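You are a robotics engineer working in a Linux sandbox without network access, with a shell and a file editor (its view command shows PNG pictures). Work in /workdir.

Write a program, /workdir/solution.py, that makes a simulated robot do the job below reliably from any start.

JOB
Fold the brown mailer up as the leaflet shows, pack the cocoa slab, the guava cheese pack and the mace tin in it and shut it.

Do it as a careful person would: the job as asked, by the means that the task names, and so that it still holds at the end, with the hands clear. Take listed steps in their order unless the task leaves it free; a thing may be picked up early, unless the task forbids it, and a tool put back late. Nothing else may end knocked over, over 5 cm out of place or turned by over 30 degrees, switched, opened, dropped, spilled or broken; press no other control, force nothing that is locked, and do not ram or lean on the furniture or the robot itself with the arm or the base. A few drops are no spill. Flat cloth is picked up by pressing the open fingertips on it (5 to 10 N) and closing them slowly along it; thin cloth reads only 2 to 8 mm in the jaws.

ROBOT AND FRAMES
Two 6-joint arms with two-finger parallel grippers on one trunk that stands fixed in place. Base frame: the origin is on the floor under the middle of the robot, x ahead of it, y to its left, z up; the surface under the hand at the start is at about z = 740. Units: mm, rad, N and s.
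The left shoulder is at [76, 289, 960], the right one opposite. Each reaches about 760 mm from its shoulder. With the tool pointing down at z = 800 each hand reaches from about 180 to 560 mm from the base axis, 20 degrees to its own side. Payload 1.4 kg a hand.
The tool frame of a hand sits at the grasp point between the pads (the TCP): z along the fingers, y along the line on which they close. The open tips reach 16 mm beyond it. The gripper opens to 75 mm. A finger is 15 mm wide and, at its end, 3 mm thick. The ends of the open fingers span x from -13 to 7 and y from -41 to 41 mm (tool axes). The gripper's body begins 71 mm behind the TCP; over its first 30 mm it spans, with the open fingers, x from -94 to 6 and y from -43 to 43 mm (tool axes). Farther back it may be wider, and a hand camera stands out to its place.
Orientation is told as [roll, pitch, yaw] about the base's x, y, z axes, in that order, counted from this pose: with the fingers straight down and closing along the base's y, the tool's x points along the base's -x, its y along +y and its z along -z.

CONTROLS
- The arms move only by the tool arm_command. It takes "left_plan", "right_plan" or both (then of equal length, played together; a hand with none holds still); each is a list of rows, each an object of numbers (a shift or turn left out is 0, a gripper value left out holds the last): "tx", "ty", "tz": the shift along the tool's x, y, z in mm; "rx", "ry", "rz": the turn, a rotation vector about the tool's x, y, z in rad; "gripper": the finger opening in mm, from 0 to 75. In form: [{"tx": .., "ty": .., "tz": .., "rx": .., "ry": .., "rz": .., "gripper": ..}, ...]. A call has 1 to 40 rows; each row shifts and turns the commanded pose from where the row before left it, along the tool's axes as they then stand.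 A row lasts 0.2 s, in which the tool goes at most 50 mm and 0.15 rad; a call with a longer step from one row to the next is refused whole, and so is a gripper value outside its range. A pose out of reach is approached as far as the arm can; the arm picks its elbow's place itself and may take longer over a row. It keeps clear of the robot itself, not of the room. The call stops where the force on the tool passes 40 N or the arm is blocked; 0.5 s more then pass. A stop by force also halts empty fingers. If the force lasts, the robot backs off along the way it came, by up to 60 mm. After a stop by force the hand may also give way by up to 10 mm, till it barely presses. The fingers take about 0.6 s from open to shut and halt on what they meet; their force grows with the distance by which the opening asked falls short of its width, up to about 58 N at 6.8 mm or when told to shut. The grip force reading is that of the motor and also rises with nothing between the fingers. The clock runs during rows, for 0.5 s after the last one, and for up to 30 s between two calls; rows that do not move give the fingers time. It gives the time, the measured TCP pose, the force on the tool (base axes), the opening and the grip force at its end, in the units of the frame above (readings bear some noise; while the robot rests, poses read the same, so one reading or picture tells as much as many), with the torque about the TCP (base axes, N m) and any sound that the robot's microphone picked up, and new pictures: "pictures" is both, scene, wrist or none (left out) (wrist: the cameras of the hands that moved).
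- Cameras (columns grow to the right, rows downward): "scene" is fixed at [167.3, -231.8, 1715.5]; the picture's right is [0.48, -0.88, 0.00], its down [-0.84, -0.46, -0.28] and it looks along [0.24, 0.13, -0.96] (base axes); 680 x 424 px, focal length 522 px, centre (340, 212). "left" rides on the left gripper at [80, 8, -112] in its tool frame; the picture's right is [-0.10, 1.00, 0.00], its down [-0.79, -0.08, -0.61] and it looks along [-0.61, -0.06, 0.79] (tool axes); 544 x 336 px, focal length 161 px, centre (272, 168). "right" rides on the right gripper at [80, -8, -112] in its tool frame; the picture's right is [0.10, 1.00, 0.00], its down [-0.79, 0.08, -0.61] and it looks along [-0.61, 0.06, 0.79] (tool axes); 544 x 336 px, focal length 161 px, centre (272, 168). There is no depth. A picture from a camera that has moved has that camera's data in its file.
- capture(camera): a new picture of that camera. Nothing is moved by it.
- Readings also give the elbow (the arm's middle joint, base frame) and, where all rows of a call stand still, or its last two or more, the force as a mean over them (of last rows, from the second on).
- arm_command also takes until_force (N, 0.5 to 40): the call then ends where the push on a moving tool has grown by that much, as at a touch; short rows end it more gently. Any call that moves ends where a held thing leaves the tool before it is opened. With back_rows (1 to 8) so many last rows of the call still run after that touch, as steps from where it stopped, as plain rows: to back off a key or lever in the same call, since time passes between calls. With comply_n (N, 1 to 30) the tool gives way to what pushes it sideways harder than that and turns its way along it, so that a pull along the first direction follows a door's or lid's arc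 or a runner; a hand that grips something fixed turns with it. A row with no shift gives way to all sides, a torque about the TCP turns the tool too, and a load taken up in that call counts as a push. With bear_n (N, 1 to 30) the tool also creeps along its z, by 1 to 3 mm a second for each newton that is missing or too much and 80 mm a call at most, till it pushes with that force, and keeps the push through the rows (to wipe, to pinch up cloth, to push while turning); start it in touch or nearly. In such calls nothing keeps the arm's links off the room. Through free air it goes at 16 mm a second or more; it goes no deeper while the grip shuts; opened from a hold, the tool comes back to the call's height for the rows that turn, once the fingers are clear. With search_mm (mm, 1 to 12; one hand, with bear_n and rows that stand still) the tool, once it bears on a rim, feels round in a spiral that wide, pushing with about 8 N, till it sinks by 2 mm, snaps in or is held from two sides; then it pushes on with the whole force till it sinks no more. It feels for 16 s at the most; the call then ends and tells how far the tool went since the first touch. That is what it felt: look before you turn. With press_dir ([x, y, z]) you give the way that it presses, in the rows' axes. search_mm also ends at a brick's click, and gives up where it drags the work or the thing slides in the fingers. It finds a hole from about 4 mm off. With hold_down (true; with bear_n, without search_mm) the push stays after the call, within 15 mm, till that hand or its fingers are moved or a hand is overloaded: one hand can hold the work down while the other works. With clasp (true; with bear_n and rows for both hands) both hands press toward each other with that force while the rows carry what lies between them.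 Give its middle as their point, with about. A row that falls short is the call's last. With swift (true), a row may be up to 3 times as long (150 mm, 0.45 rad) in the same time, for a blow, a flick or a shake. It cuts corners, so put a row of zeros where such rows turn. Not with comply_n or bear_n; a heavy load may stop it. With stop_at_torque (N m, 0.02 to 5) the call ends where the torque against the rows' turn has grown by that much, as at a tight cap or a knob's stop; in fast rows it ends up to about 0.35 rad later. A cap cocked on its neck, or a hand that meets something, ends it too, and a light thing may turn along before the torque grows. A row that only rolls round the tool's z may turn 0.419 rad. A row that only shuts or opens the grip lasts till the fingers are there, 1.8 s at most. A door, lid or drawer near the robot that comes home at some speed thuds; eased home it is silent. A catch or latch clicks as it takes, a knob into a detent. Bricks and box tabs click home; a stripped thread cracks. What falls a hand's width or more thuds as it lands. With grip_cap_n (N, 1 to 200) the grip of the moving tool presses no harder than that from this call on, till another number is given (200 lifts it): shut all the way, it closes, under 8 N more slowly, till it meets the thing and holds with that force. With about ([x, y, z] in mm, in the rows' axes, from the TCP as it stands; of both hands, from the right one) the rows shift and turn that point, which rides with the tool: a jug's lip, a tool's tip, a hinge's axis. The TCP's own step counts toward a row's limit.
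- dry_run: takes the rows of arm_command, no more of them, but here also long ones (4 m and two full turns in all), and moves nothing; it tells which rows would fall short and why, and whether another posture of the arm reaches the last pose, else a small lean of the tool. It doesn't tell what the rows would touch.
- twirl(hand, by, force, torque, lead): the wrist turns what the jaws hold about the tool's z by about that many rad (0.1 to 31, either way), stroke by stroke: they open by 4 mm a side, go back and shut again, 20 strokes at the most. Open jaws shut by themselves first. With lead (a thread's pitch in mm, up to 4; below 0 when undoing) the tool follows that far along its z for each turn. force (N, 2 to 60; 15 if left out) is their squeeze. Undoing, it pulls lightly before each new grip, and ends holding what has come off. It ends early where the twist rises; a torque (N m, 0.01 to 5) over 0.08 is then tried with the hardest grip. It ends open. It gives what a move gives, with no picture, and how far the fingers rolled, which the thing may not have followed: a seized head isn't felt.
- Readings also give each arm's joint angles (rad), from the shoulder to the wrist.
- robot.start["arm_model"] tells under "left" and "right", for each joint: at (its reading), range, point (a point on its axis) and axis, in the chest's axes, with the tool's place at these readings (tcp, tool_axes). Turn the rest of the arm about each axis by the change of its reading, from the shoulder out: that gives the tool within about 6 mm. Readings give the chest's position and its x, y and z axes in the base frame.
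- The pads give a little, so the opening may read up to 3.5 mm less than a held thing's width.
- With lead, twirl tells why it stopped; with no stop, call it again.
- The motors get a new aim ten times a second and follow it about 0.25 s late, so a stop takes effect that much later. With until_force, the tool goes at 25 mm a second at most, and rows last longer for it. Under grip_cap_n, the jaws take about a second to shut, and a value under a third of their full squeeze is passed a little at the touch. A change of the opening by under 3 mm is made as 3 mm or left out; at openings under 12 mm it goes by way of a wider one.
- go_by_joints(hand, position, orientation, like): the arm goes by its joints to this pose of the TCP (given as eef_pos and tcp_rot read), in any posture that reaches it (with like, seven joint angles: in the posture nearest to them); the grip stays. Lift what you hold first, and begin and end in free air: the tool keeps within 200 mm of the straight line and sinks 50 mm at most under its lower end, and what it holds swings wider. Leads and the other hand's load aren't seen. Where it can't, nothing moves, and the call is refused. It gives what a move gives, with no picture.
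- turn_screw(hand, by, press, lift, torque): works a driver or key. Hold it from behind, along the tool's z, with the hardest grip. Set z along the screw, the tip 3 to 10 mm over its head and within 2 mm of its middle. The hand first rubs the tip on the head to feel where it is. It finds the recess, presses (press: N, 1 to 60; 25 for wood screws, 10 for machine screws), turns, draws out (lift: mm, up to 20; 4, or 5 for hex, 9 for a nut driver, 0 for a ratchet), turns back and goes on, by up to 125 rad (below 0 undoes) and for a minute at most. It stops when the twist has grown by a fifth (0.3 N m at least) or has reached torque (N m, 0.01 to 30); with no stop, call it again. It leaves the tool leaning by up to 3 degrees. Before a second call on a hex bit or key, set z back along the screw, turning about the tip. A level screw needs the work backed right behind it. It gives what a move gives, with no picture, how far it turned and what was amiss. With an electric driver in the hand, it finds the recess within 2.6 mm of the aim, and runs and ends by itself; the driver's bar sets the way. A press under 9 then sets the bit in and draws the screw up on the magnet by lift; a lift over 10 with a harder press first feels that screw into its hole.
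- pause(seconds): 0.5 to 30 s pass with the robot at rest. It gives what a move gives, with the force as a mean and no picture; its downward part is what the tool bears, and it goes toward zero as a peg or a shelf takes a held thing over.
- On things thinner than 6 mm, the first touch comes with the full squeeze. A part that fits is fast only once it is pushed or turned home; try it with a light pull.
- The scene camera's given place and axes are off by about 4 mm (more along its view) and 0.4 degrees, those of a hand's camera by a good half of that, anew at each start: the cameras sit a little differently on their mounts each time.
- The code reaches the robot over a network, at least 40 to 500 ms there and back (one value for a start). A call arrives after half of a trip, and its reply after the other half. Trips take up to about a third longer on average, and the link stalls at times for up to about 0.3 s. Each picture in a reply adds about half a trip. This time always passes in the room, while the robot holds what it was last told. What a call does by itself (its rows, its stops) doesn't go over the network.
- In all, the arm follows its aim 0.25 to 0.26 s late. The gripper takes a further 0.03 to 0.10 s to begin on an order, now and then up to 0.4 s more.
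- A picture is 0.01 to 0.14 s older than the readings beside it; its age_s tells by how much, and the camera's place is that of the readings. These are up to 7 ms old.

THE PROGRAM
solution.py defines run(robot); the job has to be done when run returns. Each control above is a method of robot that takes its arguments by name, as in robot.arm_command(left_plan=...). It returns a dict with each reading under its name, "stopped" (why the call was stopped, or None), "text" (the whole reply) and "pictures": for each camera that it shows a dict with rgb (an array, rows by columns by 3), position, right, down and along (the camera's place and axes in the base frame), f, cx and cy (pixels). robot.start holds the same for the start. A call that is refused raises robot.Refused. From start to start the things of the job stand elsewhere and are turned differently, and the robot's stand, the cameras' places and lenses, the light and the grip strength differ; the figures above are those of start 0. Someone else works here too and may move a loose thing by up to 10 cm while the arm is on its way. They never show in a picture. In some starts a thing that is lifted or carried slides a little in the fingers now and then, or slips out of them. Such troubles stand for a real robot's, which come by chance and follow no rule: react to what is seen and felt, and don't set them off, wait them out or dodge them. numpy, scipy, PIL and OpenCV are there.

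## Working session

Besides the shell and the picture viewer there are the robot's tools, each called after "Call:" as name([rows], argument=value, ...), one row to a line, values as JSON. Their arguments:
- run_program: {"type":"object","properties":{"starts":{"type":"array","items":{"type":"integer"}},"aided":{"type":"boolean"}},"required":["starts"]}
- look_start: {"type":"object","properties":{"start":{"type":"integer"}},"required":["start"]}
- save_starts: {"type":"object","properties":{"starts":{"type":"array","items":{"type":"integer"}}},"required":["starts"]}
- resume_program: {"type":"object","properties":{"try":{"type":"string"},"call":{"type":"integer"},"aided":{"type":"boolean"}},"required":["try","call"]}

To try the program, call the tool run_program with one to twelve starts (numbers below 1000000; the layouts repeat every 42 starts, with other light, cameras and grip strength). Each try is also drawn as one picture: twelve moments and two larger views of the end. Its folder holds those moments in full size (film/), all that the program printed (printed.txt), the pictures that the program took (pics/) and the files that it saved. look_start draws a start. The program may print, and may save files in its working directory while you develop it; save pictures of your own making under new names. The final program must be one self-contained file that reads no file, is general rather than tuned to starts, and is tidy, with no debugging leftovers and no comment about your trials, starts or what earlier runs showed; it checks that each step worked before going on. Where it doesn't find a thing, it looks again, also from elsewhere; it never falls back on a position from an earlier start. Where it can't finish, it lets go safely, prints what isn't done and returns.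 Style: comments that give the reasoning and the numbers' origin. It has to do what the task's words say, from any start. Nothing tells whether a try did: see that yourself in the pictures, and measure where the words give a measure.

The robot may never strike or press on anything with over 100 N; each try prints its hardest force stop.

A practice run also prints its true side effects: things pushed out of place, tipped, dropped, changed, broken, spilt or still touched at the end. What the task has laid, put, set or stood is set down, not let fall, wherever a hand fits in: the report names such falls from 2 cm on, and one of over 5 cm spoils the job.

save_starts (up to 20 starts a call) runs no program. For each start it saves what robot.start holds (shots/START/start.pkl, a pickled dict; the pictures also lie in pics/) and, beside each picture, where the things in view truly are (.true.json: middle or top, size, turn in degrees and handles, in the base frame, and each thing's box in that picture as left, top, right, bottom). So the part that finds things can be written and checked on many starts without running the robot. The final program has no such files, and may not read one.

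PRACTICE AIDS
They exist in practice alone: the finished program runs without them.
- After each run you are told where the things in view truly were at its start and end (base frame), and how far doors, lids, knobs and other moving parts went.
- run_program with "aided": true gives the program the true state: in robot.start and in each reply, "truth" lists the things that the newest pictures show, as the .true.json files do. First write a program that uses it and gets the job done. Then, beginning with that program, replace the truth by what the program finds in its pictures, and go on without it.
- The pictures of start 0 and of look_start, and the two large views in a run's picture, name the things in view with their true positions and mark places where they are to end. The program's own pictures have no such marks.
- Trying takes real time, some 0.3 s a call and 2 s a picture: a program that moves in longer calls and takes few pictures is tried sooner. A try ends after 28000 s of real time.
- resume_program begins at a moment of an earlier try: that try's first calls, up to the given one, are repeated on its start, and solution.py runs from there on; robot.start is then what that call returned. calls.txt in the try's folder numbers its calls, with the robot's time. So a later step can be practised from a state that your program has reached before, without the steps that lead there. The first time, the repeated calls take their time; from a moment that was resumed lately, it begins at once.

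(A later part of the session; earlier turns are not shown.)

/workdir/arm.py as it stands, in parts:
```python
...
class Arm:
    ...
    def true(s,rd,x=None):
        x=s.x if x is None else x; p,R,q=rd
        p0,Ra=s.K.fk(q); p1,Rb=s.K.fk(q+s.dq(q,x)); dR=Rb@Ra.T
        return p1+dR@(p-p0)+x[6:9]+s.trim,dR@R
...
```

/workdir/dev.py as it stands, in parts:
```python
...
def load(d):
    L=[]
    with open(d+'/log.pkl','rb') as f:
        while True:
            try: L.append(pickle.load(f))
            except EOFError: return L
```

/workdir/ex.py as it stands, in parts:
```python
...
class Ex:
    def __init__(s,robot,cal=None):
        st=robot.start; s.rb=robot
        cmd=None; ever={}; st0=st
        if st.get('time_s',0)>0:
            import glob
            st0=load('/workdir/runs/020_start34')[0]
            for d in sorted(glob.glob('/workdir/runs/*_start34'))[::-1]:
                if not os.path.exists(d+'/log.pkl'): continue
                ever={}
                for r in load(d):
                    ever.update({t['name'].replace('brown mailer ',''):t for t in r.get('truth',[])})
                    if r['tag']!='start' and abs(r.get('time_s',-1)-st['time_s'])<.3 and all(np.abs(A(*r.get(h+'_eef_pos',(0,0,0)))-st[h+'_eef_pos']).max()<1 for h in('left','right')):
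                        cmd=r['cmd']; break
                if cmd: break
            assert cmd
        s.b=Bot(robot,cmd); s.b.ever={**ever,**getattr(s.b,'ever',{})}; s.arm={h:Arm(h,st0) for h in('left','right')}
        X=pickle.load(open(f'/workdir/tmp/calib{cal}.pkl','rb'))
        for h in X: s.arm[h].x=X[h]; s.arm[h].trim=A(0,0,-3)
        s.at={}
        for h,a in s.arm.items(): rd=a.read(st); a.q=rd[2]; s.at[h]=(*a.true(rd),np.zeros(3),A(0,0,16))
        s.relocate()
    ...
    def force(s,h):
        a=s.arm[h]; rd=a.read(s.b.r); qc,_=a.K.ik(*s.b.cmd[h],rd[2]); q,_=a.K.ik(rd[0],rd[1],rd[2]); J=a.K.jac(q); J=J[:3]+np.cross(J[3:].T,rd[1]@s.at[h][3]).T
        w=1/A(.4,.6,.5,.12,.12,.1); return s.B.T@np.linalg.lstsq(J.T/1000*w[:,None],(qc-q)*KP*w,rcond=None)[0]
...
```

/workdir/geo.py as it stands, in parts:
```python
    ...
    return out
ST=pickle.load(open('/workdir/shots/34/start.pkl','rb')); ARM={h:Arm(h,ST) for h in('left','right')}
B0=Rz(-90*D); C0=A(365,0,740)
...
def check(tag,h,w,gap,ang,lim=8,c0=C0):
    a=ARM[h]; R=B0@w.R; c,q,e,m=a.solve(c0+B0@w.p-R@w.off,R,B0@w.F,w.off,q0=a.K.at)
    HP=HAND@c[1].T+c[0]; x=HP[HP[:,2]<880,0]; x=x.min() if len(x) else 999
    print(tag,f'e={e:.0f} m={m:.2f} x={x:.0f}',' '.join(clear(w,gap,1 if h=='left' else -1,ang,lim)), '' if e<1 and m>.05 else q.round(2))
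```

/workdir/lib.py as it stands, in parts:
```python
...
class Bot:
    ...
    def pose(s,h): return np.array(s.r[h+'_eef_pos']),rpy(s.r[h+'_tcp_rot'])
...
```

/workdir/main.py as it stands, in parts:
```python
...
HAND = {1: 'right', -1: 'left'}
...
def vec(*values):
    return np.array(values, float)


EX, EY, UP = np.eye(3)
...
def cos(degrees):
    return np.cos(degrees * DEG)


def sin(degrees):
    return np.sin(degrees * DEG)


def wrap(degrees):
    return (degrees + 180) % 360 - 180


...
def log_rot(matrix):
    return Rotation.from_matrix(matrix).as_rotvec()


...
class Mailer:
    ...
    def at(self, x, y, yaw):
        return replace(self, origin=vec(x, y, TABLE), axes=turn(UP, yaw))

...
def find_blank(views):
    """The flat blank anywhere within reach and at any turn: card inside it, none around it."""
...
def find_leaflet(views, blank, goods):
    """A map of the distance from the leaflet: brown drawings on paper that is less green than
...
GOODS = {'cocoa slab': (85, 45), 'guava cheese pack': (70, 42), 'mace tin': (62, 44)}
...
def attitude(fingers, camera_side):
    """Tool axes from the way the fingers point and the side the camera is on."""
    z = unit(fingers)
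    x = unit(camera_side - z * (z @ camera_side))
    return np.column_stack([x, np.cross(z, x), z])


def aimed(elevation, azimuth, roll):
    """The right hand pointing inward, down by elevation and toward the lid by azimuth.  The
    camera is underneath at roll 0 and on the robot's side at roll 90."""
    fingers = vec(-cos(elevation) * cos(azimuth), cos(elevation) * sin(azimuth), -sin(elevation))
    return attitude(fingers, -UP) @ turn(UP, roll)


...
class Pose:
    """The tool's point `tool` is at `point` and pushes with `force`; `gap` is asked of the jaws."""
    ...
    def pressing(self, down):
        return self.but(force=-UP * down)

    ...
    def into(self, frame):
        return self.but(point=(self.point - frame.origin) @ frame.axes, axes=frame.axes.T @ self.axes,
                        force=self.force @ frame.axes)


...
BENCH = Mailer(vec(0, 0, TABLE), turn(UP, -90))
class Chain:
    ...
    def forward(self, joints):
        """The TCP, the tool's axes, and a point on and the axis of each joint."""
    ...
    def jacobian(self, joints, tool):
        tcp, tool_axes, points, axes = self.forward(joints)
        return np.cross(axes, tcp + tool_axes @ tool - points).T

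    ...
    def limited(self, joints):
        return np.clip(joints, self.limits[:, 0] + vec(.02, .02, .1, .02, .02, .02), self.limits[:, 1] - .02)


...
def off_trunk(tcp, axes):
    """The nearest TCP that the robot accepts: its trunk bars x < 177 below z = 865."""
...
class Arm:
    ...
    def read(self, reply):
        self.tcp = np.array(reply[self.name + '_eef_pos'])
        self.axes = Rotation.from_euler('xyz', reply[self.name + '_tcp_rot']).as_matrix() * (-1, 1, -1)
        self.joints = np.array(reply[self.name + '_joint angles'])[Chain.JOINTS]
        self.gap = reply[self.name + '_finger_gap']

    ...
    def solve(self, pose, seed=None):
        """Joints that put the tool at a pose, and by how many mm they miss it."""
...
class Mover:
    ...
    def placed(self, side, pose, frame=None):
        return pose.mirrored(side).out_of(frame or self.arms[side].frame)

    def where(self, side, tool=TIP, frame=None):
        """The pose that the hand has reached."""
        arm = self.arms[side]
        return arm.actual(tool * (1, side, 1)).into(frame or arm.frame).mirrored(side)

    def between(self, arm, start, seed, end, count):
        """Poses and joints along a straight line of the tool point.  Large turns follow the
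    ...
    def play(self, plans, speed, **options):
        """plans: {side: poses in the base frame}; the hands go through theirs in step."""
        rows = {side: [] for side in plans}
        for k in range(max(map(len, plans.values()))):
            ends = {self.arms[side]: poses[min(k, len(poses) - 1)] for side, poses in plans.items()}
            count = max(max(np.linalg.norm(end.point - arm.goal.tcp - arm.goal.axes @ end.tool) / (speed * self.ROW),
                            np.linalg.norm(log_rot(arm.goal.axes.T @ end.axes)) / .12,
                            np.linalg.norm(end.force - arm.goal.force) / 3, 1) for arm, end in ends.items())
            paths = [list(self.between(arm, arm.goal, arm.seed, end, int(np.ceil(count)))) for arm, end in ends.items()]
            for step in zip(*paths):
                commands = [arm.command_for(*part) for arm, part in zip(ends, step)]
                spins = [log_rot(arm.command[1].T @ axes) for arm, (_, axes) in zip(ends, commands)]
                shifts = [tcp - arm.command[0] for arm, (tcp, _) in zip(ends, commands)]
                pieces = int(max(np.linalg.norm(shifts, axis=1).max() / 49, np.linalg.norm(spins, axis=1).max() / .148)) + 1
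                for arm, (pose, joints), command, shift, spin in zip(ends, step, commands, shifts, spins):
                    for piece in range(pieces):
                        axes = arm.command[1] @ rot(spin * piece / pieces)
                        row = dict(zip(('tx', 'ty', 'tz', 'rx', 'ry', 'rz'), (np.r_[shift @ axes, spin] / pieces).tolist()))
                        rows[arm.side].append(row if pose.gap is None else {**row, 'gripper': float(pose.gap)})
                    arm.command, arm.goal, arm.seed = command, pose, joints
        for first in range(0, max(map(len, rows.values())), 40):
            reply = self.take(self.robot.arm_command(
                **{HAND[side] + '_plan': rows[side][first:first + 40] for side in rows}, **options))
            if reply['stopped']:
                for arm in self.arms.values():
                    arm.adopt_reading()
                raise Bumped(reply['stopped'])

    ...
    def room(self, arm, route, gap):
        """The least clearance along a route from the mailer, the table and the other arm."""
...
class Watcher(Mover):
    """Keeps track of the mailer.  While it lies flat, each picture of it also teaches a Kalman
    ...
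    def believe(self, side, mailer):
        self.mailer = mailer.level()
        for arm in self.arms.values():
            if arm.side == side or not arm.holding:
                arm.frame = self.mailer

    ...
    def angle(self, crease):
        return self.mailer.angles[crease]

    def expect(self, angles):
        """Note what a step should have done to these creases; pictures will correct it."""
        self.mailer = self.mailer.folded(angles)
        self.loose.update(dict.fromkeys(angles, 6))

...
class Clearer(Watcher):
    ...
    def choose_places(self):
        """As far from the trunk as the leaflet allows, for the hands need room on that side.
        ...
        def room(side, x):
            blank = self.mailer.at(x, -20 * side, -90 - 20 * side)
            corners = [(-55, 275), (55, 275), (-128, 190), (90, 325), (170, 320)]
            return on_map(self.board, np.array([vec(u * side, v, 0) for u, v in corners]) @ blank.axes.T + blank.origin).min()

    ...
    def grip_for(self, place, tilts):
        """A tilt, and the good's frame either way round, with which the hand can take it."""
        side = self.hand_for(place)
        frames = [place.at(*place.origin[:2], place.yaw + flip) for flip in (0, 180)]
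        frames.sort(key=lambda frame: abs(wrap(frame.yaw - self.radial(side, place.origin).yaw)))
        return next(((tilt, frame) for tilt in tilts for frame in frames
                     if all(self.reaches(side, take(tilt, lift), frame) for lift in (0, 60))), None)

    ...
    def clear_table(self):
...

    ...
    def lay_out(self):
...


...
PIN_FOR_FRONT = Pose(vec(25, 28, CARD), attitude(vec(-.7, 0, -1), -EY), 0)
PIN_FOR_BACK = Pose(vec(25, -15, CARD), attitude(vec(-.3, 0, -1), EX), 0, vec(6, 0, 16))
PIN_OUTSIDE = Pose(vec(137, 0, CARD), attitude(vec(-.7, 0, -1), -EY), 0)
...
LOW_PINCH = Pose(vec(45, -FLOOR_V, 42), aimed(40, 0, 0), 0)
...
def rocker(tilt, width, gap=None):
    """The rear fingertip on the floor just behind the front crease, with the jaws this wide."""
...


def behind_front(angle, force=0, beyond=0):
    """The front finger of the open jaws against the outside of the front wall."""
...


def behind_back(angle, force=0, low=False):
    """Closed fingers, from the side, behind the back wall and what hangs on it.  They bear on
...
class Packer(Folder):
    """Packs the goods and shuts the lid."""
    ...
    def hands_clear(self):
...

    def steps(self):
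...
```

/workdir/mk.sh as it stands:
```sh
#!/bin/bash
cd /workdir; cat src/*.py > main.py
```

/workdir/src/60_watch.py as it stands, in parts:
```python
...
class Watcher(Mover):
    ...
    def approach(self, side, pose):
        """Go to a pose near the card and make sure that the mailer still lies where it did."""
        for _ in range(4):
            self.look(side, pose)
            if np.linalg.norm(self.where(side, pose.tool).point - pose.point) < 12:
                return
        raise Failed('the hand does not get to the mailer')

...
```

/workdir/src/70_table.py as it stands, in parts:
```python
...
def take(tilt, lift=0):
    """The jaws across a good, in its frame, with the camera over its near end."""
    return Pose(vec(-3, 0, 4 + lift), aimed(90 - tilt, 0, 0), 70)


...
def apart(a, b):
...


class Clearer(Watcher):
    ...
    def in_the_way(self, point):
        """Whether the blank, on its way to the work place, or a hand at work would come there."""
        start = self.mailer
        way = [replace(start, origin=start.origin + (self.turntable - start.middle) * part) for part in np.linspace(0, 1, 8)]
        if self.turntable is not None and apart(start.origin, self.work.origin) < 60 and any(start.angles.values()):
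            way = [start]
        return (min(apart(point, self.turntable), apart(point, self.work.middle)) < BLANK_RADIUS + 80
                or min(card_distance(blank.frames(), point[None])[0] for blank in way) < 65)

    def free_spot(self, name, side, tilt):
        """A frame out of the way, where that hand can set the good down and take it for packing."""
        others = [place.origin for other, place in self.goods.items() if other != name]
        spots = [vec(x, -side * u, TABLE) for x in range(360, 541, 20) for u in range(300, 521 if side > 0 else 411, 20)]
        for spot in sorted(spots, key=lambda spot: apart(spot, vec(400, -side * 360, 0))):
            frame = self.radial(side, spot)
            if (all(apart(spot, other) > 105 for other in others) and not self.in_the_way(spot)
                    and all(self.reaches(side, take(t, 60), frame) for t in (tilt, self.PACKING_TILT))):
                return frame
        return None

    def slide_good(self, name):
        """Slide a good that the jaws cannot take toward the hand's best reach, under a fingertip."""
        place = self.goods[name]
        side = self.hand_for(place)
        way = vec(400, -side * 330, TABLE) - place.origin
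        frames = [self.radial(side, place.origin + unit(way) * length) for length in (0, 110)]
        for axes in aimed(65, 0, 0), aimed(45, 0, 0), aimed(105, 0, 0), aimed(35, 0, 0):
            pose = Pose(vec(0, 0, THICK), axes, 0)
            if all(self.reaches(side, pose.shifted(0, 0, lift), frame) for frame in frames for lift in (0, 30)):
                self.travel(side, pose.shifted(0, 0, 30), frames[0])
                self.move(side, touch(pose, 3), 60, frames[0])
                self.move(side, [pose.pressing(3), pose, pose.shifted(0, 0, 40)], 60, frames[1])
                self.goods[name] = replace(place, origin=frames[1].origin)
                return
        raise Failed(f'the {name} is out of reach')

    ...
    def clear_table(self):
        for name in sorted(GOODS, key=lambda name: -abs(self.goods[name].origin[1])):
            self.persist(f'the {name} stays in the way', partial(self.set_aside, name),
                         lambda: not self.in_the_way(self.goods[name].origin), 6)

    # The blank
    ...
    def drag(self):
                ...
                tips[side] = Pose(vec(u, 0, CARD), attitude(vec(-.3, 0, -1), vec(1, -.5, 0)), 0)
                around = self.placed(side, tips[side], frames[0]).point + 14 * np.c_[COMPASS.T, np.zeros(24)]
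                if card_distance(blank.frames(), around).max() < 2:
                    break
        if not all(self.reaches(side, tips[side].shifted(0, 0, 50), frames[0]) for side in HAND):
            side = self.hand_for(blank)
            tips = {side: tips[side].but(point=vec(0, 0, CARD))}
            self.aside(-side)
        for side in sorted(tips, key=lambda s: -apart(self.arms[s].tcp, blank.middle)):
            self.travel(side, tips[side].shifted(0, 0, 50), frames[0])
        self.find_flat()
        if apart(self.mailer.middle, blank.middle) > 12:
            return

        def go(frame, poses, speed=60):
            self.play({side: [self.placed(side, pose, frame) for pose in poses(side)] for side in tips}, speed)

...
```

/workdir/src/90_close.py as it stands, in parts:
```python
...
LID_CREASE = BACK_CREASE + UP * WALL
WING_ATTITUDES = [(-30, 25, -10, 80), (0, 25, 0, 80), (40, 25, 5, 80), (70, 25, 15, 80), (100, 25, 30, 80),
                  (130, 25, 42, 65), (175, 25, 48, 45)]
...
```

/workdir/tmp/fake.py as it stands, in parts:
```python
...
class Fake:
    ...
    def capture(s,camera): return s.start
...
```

```bash
cd /workdir && python - <<'E'
import sys; sys.path.insert(0,'/workdir')
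import vis; print(vis.TRUTH)
E
cat > tmp/dry.py <<'E'
import sys,json,glob,inspect; sys.path.insert(0,'/workdir'); sys.path.insert(0,'/workdir/tmp')
import main; from main import *; from fake import Fake
np.set_printoptions(precision=0,suppress=True,linewidth=200)
class Dry(Packer):
    def play(s,plans,speed,**o):
        who=[f.function for f in inspect.stack()[1:7] if f.function not in('move','travel','look','approach','sweep','persist','follow','<lambda>','go','<module>')][:2]
        for side,P in plans.items():
            a=s.arms[side]; st,seed=a.goal,a.seed; worst=[0,0]
            if 'travel' in [f.function for f in inspect.stack()[1:2]]:
                r=s.room(a,P,max(a.gap,P[-1].gap or 0))
                if r.min()<min(r[0],r[-1],0)-3 or r[-1]<-3: s.note(who,side,f'room {r.min():.0f} ends {r[0]:.0f} {r[-1]:.0f}')
            for p in P:
                for q,seed in s.between(a,st,seed,p,int(np.linalg.norm(log_rot(st.axes.T@p.axes))/.12)+3):
                    t,ax=a.chain.forward(seed)[:2]; j=seed+q.force@a.chain.jacobian(seed,q.tool)/a.STIFFNESS; t2,ax2=a.chain.forward(j)[:2]
                    last=(a.solve(q,seed)[1],np.linalg.norm(off_trunk(t2,ax2)-t2))
                    if 'travel' not in [f.function for f in inspect.stack()[1:2]]: worst=np.maximum(worst,last)
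                st=p
            worst=np.maximum(worst,last)
            if max(worst)>2: s.note(who,side,f'miss,trunk {np.array(worst)}')
        super().play(plans,speed,**o)
    def note(s,*a):
        if str(a) not in s.seen: s.seen.add(str(a)); print('   ',*a)
    def see(s,side,r):
        good={'front':12 if s.angle('front')<5 else 90,'back':45 if s.angle('back')<5 else 88}
        if 'lid' in r and 'flap' in r: s.expect({'flap':40} if s.angle('flap')<5 else {'lid':92,'flap':88})
        elif len(r)==1 and (k:=next(iter(r))) in good: s.expect({k:good[k]})
        s.believe(side,s.mailer); return True
    def learn(s,*a): return True
    def snap(s,side): return None
    def view(s,*a): return s
    def has(s,*a): return True
    def lock(s,side): s.clicks+=0; super().lock(side); return True
    def slide_good(s,n): print('    slide',n,s.goods[n].origin[:2],round(s.goods[n].yaw)); super().slide_good(n)
    def set_aside(s,n): s.k+=1; super().set_aside(n)
main.find_good=lambda s,n:(1,s.goods[n])
def make(n):
    f=Fake(n); p=f.w=Dry(f); p.seen=set(); p.k=0; T={}
    for j in glob.glob(f'/workdir/shots/{n}/pics/*.true.json'): T.update({t['name']:t for t in json.load(open(j))['things']})
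    g=lambda t:BENCH.at(*t['centre'][:2],t['yaw']); p.believe(1,g(T['brown mailer'])); p.goods={k:g(T[k]) for k in GOODS if k in T}; p.choose_places(); return p
if __name__=='__main__':
    if sys.argv[1]=='all':
        for n in range(42):
            p=make(n); p.lay=0
            try:
                for name in list(GOODS):
                    if name not in p.goods: p.goods[name]=BENCH.at(500,420,0)
                p.clear_table(); k=p.k; bad=[m for m in GOODS if not p.grip_for(p.goods[m],[25])]
                p.calibrate=lambda s:0; p.lay_out(); print(n,k,bad,end='; ',flush=True)
            except Failed as e: print(n,'FAILED',e)
    else:
        p=make(int(sys.argv[1]))
        if len(sys.argv)>2: p.lead_side=sd=int(sys.argv[3]); p.work=p.mailer.at(float(sys.argv[2]),-20*sd,-90-20*sd)
        for name,st in p.steps()[1:]: print(name,p.robot.rows*.2); st()
        p.hands_clear()
E
time python tmp/dry.py 34
```

```text
{'front': 'front wall', 'back': 'back wall', 'lid': 'lid', 'flap': 'tuck flap', 'fearR': 'right front ear', 'bearR': 'right back ear', 'outerR': 'right outer wall', 'topR': 'right wall top', 'innerR': 'right inner wall', 'wingR': 'right lid wing', 'fearL': 'left front ear', 'bearL': 'left back ear', 'outerL': 'left outer wall', 'topL': 'left wall top', 'innerL': 'left inner wall', 'wingL': 'left lid wing'}
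clearing the table 0.0
laying the blank out 19.200000000000003
the front wall 71.2
the back wall 107.60000000000001
setting the box square 163.20000000000002
the first side 173.0
the second side 245.4
packing the cocoa slab 321.8
packing the guava cheese pack 339.0
packing the mace tin 356.6
the right wing 373.6
    ['push_wing', 'fold_wing'] 1 miss,trunk [24.  0.]Traceback (most recent call last):
  File "/workdir/tmp/dry.py", line 53, in <module>
    for name,st in p.steps()[1:]: print(name,p.robot.rows*.2); st()
                                                               ~~^^
  File "/workdir/main.py", line 1837, in fold_wing
    self.persist('a wing would not stay in', partial(self.push_wing, side),
    ~~~~~~~~~~~~^^^^^^^^^^^^^^^^^^^^^^^^^^^^^^^^^^^^^^^^^^^^^^^^^^^^^^^^^^^
                 lambda: self.angle(sided('wing', side)) > 84)
                 ^^^^^^^^^^^^^^^^^^^^^^^^^^^^^^^^^^^^^^^^^^^^^
  File "/workdir/main.py", line 1108, in persist
    attempt()
    ~~~~~~~^^
  File "/workdir/main.py", line 1825, in push_wing
    self.approach(side, behind_wing(start).shifted(70, 0, 5))
    ~~~~~~~~~~~~~^^^^^^^^^^^^^^^^^^^^^^^^^^^^^^^^^^^^^^^^^^^^
  File "/workdir/main.py", line 1093, in approach
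    raise Failed('the hand does not get to the mailer')
main.Failed: the hand does not get to the mailer

real	0m10.076s
user	0m10.045s
sys	0m0.090s
```

```bash
cd /workdir && python - <<'E'
def sub(f,a,b):
    s=open(f).read(); assert s.count(a)>=1,(f,a); open(f,'w').write(s.replace(a,b,1))
sub('src/60_watch.py','''np.linalg.norm(self.where(side, pose.tool).point - pose.point) < 12''','''np.linalg.norm(self.arms[side].goal.tcp - self.placed(side, pose).tcp) < 12''')
sub('tmp/dry.py',"s.note(who,side,f'miss,trunk {np.array(worst)}')","s.note(who,side,f'miss,trunk {np.array(worst)} at {p.into(a.frame).point} lim {np.nonzero(a.chain.limited(seed+.01)!=seed+.01)[0]} {np.nonzero(a.chain.limited(seed-.01)!=seed-.01)[0]}')")
E
./mk.sh; python tmp/dry.py 34 | grep '^ '; echo tight; python tmp/dry.py 34 325 1 | grep '^ '
```

```text
    ['push_wing', 'fold_wing'] 1 miss,trunk [24.  0.] at [175.  81. 113.] lim [3] []
    ['push_wing', 'fold_wing'] -1 miss,trunk [24.  0.] at [-175.   81.  113.] lim [3] []
tight
    ['prise_front', 'raise_front'] -1 miss,trunk [ 0. 17.] at [-35. -48.   3.] lim [] []
    ['pin', 'push_front'] 1 miss,trunk [0. 5.] at [25. 28.  3.] lim [] []
    ['push_front', 'raise_front'] -1 miss,trunk [ 0. 18.] at [ -24. -113.    6.] lim [] []
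    ['push_front', 'raise_front'] -1 miss,trunk [0. 9.] at [-24.  -4.  27.] lim [] []
    ['push_back', 'raise_back'] 1 miss,trunk [ 0. 30.] at [45.  4. 32.] lim [] []
    ['push_back', 'raise_back'] 1 miss,trunk [ 0. 22.] at [50. 68. 81.] lim [] []
    ['push_wing', 'fold_wing'] 1 miss,trunk [24.  0.] at [175.  81. 113.] lim [3] []
    ['push_wing', 'fold_wing'] -1 miss,trunk [24.  0.] at [-175.   81.  113.] lim [3] []
```

```bash
cd /workdir && sed -i 's/WING_ATTITUDES = \[(-30, 25, -10, 80), (0, 25, 0, 80), (40, 25, 5, 80)/WING_ATTITUDES = [(-30, 34, -5, 80), (0, 30, 0, 80), (40, 27, 5, 80)/' src/90_close.py && ./mk.sh && cat > tmp/t1.py <<'E'
from dry import *
p=make(34)
def v(side,poses,fr):
    a=p.arms[side]; o=[]
    for q in poses:
        q=p.placed(side,q,fr); j,m=a.solve(q); j=j+q.force@a.chain.jacobian(j,q.tool)/a.STIFFNESS; t,ax=a.chain.forward(j)[:2]; o.append(int(m+np.linalg.norm(off_trunk(t,ax)-t)))
    return o
for x in(330,345):
  for yaw in(-90,-80,-70,-60):
    fr=BENCH.at(x,20,yaw)
    for side in(1,-1):
        print(x,yaw,side,v(side,[rocker(2.5,75),rocker(2.5,73).pressing(15),rocker(-32,61).pressing(15)],fr),v(side,[behind_front(3,0,15),behind_front(4),behind_front(25,2),behind_front(45,3)],fr),v(-side,[PIN_FOR_FRONT,PIN_FOR_FRONT.pressing(26)],fr),v(side,[behind_back(135,5),behind_back(150,13)],fr),v(side,[PIN_FOR_BACK.pressing(22),PIN_OUTSIDE.pressing(26),LOW_PINCH],fr))
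E
python tmp/t1.py; python tmp/dry.py 34 | grep '^ '; cat > tmp/t2.py <<'E'
from dry import *
o=[]
for n in range(42):
    p=make(n); st=p.robot.start; V=[p_ for p_ in (Watcher.view(p,s,{**st['pictures'][HAND[s]],'joints':p.arms[s].joints}) for s in HAND)]
    p.board=find_leaflet(V,find_blank(V)[1],p.goods.values()); p.choose_places(); o.append(f'{n}:{p.work.origin[0]:.0f}{"LR"[p.lead_side>0]}/{p.turntable[0]:.0f}')
print(*o)
E
python tmp/t2.py
```

```text
330 -90 1 [0, 0, 0] [16, 1, 0, 0] [0, 0] [0, 0] [0, 0, 0]
330 -90 -1 [0, 0, 0] [16, 1, 0, 0] [0, 0] [0, 0] [0, 0, 0]
330 -80 1 [0, 5, 0] [17, 5, 0, 0] [0, 0] [0, 0] [0, 0, 0]
330 -80 -1 [0, 0, 0] [22, 7, 0, 0] [0, 0] [0, 3] [0, 5, 0]
330 -70 1 [0, 11, 0] [17, 4, 0, 0] [0, 0] [0, 0] [0, 0, 0]
330 -70 -1 [0, 1, 0] [26, 12, 2, 0] [0, 0] [0, 30] [0, 46, 0]
330 -60 1 [0, 13, 0] [11, 0, 0, 0] [0, 20] [0, 0] [0, 0, 0]
330 -60 -1 [6, 13, 0] [40, 27, 17, 5] [0, 0] [10, 32] [0, 59, 9]
345 -90 1 [0, 0, 0] [1, 0, 0, 0] [0, 0] [0, 0] [0, 0, 0]
345 -90 -1 [0, 0, 0] [1, 0, 0, 0] [0, 0] [0, 0] [0, 0, 0]
345 -80 1 [0, 0, 0] [4, 0, 0, 0] [0, 0] [0, 0] [0, 0, 0]
345 -80 -1 [0, 0, 0] [7, 0, 0, 0] [0, 0] [0, 0] [0, 0, 0]
345 -70 1 [0, 0, 0] [3, 0, 0, 0] [0, 0] [0, 0] [0, 0, 0]
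345 -70 -1 [0, 0, 0] [11, 0, 0, 0] [0, 0] [0, 12] [0, 33, 0]
345 -60 1 [0, 0, 0] [0, 0, 0, 0] [0, 6] [0, 0] [0, 0, 0]
345 -60 -1 [0, 0, 0] [25, 12, 2, 0] [0, 0] [0, 33] [0, 57, 0]
0:375L/390 1:375R/410 2:340L/380 3:375L/420 4:375L/420 5:375L/410 6:340R/380 7:370L/370 8:375R/390 9:375L/420 10:365L/390 11:375L/420 12:375L/420 13:375L/420 14:375L/420 15:375L/420 16:375R/420 17:375R/410 18:375L/420 19:360L/400 20:375L/420 21:375R/420 22:375L/420 23:375L/420 24:375L/420 25:375L/420 26:375L/420 27:375L/420 28:375L/420 29:345R/330 30:375L/420 31:375L/420 32:375L/420 33:325R/350 34:375R/420 35:375L/420 36:330L/330 37:330L/350 38:375L/420 39:375L/420 40:375L/420 41:375L/420
```

```bash
cd /workdir && time python tmp/dry.py all 2>&1 | cut -c1-400 | tail -50
cat > dev.py <<'E'
import sys,pickle,time,os,glob,traceback,inspect; sys.path.insert(0,'/workdir')
import numpy as np, main as M
np.set_printoptions(precision=1,suppress=True,linewidth=200)
TN={'front':'front wall','back':'back wall','lid':'lid','flap':'tuck flap'}
for m,w in('+','right '),('-','left '): TN.update({k+m:w+v for k,v in{'front ear':'front ear','back ear':'back ear','outer':'outer wall','top':'wall top','inner':'inner wall','wing':'lid wing'}.items()})
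def sh(k): return k.replace('front ear','fe').replace('back ear','be').replace('outer','o').replace('inner','i').replace('top','t').replace('wing','w').replace('front','F').replace('back','B')
def note(*a):
    with open('dev.txt','a') as f: print(*a,file=f)
def who(): return '/'.join([f.name for f in traceback.extract_stack() if f.filename.endswith('main.py') and f.name not in('move','play','persist','<lambda>','<listcomp>','take','snap','go')][1:][-3:])
class Rec:
    def __init__(s,robot,n=0,ever=None):
        s.rb=robot; s.start=robot.start; s.Refused=robot.Refused; s.ever=ever or {}; s.n=n; s.t=0; s.last={}; s.p=None; s.force=False; s.keep('start',{},robot.start)
    def angles(s): return {k:s.ever[v]['now'] for k,v in TN.items() if v in s.ever}
    def state(s):
        m=s.ever.get('brown mailer'); d={sh(k):round(v) for k,v in s.angles().items()}
        if m: d['at']=(*map(int,m['centre']),int(m['yaw']),m['tilt'])
        for g in M.GOODS:
            if g in s.ever: t=s.ever[g]; d[g[:5]]=(*map(int,t['centre']),int(t['yaw']),t['tilt'])
        return d
    def keep(s,name,kw,r):
        s.ever.update({t['name'].replace('brown mailer ',''):t for t in r.get('truth',[])}); s.t=r.get('time_s',s.t)
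        with open('log.pkl','ab') as f: pickle.dump(dict(r,call=name,n=s.n),f)
        d=s.state(); ch={k:v for k,v in d.items() if np.abs(np.array(v)-np.array(s.last.get(k,0))).max()>=2}; s.last.update(ch)
        x=[f'CLIP {k[:5]} {r[k][:70]}' for k in r if ' hand' in k]+([f"STOP {r['stopped'][:80]}"] if r.get('stopped') else [])+([f"HEARD {r['heard']}"] if r.get('heard') else [])
        if name=='arm_command' and s.p:
            for sd,h in M.HAND.items():
                if h+'_plan' in kw and (ch or x):
                    a=s.p.arms[sd]; a.read(r); x.append(f"{h[0]}{s.p.where(sd,a.goal.tool*(1,sd,1)).point.round().astype(int)}g{a.gap:.1f}")
        if ch or x: note(f'  {s.n} {s.t:.0f}s',who(),' '.join(f'{k}={v}' for k,v in ch.items()).replace(', ',','),*x)
        if any(k.startswith(('CLIP','STOP')) for k in x): print('  ',s.n,who(),x[0][:100])
    def __getattr__(s,name):
        def f(**kw):
            if name=='arm_command' and s.force: kw['pictures']='wrist'
            r=getattr(s.rb,name)(**kw); s.n+=1; s.keep(name,kw,r); return r
        return f
class Dev(M.Packer):
    step=0
    def mark(s,tag):
        rb=s.robot; d={k:v for k,v in s.__dict__.items() if k!='robot'}
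        pickle.dump(dict(d=d,t=rb.t,n=rb.n,ever=rb.ever,tcp=s.arms[1].tcp),open(f'ck{rb.n}.pkl','wb')); note(f'@{rb.n} {rb.t:.0f}s',tag)
    def persist(s,what,attempt,done,tries=4):
        k=[0]
        def go(): k[0]+=1; s.mark(f'try {k[0]}: {what}'); attempt()
        try: super().persist(what,go,done,tries)
        finally: s.counts.append(k[0])
    def see(s,side,ranges):
        view=s.view(side,s.snap(side)); before=s.mailer; s._v=view
        pickle.dump((view.rgb,view.camera,np.median(s.tints[side],0),before,s.loose,ranges,s.robot.angles(),s.robot.ever.get('brown mailer'),who()),open(f'see{s.robot.n}.pkl','wb'))
        s.view=lambda *a:view; s.snap=lambda *a:None; tr=M.track; fits=[]
        M.track=lambda *a,**k:(fits.append(tr(*a,**k)),fits[-1])[1]
        try: ok=super().see(side,ranges)
        finally: del s.view,s.snap,s._v; M.track=tr
        f=fits[-1]; T=s.robot.angles(); m=s.robot.ever['brown mailer']
        bad=' '.join(f'{sh(k)}:{v:.0f}/{T[k]:.0f}' for k,v in f.mailer.angles.items() if k in T and (k in ranges or abs(v-T[k])>5))
        note(f'  {s.robot.n} see {M.HAND[side][0]}',who(),'ok' if ok else 'BAD',len(fits),f'{f.share:.2f}/{f.matched:.0f}',np.r_[f.mailer.origin[:2]-m['centre'][:2],M.wrap(f.mailer.yaw-m['yaw'])].round().astype(int),bad)
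        return ok
def drive(robot,stop=99,force=(),hook=None):
    t=robot.start.get('time_s',0); p=Dev.__new__(Dev)
    if t>0:
        for f in sorted(glob.glob('/workdir/runs/*/ck*.pkl'),key=os.path.getmtime)[::-1]:
            if f.split('/')[-2].split('start')[1]!=os.getcwd().split('start')[-1]: continue
            c=pickle.load(open(f,'rb'))
            if abs(c['t']-t)<.5 and np.abs(c['tcp']-robot.start['right_eef_pos']).max()<1.5: break
        else: raise SystemExit('no checkpoint')
        rb=Rec(robot,c['n'],c['ever']); Dev.__init__(p,type('R',(),{'start':pickle.load(open('/workdir/shots/34/start.pkl','rb'))})); p.__dict__.update(c['d']); p.robot=rb
    else: rb=Rec(robot); Dev.__init__(p,rb)
    rb.p=p; t0=time.time(); out=[]
    if hook: hook(p)
    try:
        for k,(name,st) in enumerate(p.steps()):
            if k<p.step: continue
            if k>=stop: p.step=k; p.mark('END'); break
            p.step=k; p.counts=[]; rb.force=k in force; p.mark('STEP '+name); n=rb.n; st(); out.append(f'{k}@{n}{p.counts}'.replace(' ',''))
        else: p.hands_clear(); out.append('DONE')
    except Exception as e:
        out.append(f'{k}@{n}{p.counts} FAIL {type(e).__name__} {e}'); note(traceback.format_exc()[-700:])
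    for c in('left','right','scene'): rb.capture(camera=c)
    print(*out,f'n={rb.n} {rb.t:.0f}s real {time.time()-t0:.0f}s'); note('FINAL',rb.state())
def load(d):
    L=[]
    with open(d+'/log.pkl','rb') as f:
        while True:
            try: L.append(pickle.load(f))
            except EOFError: return L
E
cat > solution.py <<'E'
import sys; sys.path.insert(0,'/workdir')
from dev import *
def run(robot): drive(robot,stop=6)
E
df -h /workdir | tail -1; du -sh runs
```

```text
0 2 []; 1 2 []; 2 2 []; 3 2 ['mace tin'];     slide guava cheese pack [218. 274.] -3
4 FAILED the guava cheese pack is out of reach
5 1 ['cocoa slab']; 6 2 [];     ['drag', 'lay_out'] -1 room -58 ends 22 -58
7 3 []; 8 2 ['cocoa slab'];     ['drag', 'lay_out'] -1 room -50 ends 22 -50
9 2 [];     slide guava cheese pack [246. 278.] -8
10 FAILED the guava cheese pack is out of reach
    ['drag', 'lay_out'] -1 room -54 ends 22 -54
11 2 []; 12 2 []; 13 2 [];     ['drag', 'lay_out'] -1 room -54 ends 22 -54
14 2 [];     slide cocoa slab [596. 205.] 81
15 3 []; 16 2 [];     slide cocoa slab [260. 277.] 129
17 FAILED the cocoa slab is out of reach
18 2 []; 19 3 [];     slide cocoa slab [286. 192.] 167
20 FAILED the cocoa slab is out of reach
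21 2 ['mace tin']; 22 0 ['cocoa slab']; 23 2 ['mace tin']; 24 3 []; 25 2 []; 26 2 [];     ['drag', 'lay_out'] -1 room -36 ends 22 -36
27 2 []; 28 2 ['mace tin']; 29 2 []; 30 1 ['guava cheese pack']; 31 2 []; 32 3 []; 33 2 ['mace tin']; 34 2 []; 35 1 [];     slide cocoa slab [241. 285.] -178
36 FAILED the cocoa slab is out of reach
37 1 ['cocoa slab', 'mace tin']; 38 2 []; 39 2 []; 40 2 []; 41 3 []; 
/dev/vda        252G  3.2G   78G   4% /
1.3G	runs
real	0m55.249s
user	0m53.402s
sys	0m0.463s
```

```bash
cd /workdir && cat solution.py
python - <<'E'
def sub(f,a,b):
    s=open(f).read(); assert s.count(a)>=1,(f,a); open(f,'w').write(s.replace(a,b,1))
f='src/70_table.py'
sub(f,"return Pose(vec(-3, 0, 4 + lift), aimed(90 - tilt, 0, 0), 70)","return Pose(vec(-3, 0, 4 + lift), attitude(vec(-sin(tilt), 0, -cos(tilt)), EX), 70)")
sub(f,'''        for axes in aimed(65, 0, 0), aimed(45, 0, 0), aimed(105, 0, 0), aimed(35, 0, 0):''','''        for axes in aimed(65, 0, 0), aimed(45, 0, 0), aimed(88, 0, 90), aimed(88, 0, -90), aimed(35, 0, 0):''')
sub(f,"key=lambda s: -apart(self.arms[s].tcp, blank.middle))","key=lambda s: apart(self.arms[s].tcp, blank.middle))")
sub(f,'''        if self.turntable is not None and apart(start.origin, self.work.origin) < 60 and any(start.angles.values()):
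            way = [start]
''','''        if any(start.angles.values()):
            way = [start]
''')
E
./mk.sh; python tmp/dry.py all 2>&1 | cut -c1-400 | tail -30
```

```text
import sys; sys.path.insert(0,'/workdir')
from dev import *
def run(robot): drive(robot,stop=6)
0 2 []; 1 2 []; 2 2 []; 3 2 ['mace tin']; 4 1 []; 5 1 ['cocoa slab']; 6 2 []; 7 3 []; 8 2 ['cocoa slab']; 9 2 []; 10 2 []; 11 2 []; 12 2 []; 13 2 []; 14 2 [];     slide cocoa slab [596. 205.] 81
15 3 []; 16 2 []; 17 2 []; 18 2 []; 19 3 []; 20 FAILED there is no room for the cocoa slab
21 2 ['mace tin']; 22 0 ['cocoa slab']; 23 2 ['mace tin']; 24 3 []; 25 2 []; 26 2 []; 27 2 []; 28 2 ['mace tin']; 29 2 []; 30 1 ['guava cheese pack']; 31 2 []; 32 3 []; 33 2 ['mace tin']; 34 2 []; 35 1 []; 36 2 ['mace tin']; 37 1 ['cocoa slab', 'mace tin']; 38 2 []; 39 2 []; 40 2 []; 41 3 []; 
```

```bash
cd /workdir && python - <<'E'
def sub(f,a,b):
    s=open(f).read(); assert s.count(a)>=1,(f,a); open(f,'w').write(s.replace(a,b,1))
f='src/70_table.py'
sub(f,"apart(spot, vec(400, -side * 360, 0))","apart(spot, vec(360, -side * 370, 0))")
sub(f,'''            self.persist(f'the {name} stays in the way', partial(self.set_aside, name),
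                         lambda: not self.in_the_way(self.goods[name].origin), 6)''','''            self.persist(f'the {name} stays in the way', partial(self.set_aside, name),
                         lambda: not self.in_the_way(self.goods[name].origin)
                         and self.grip_for(self.goods[name], [self.PACKING_TILT]), 6)''')
E
./mk.sh; python tmp/dry.py all 2>&1 | cut -c1-400 | grep -i 'fail\|room\|miss'; echo ok
```

```text
15 3 []; 16 2 []; 17 2 []; 18 2 []; 19 3 []; 20 FAILED there is no room for the cocoa slab
ok
```

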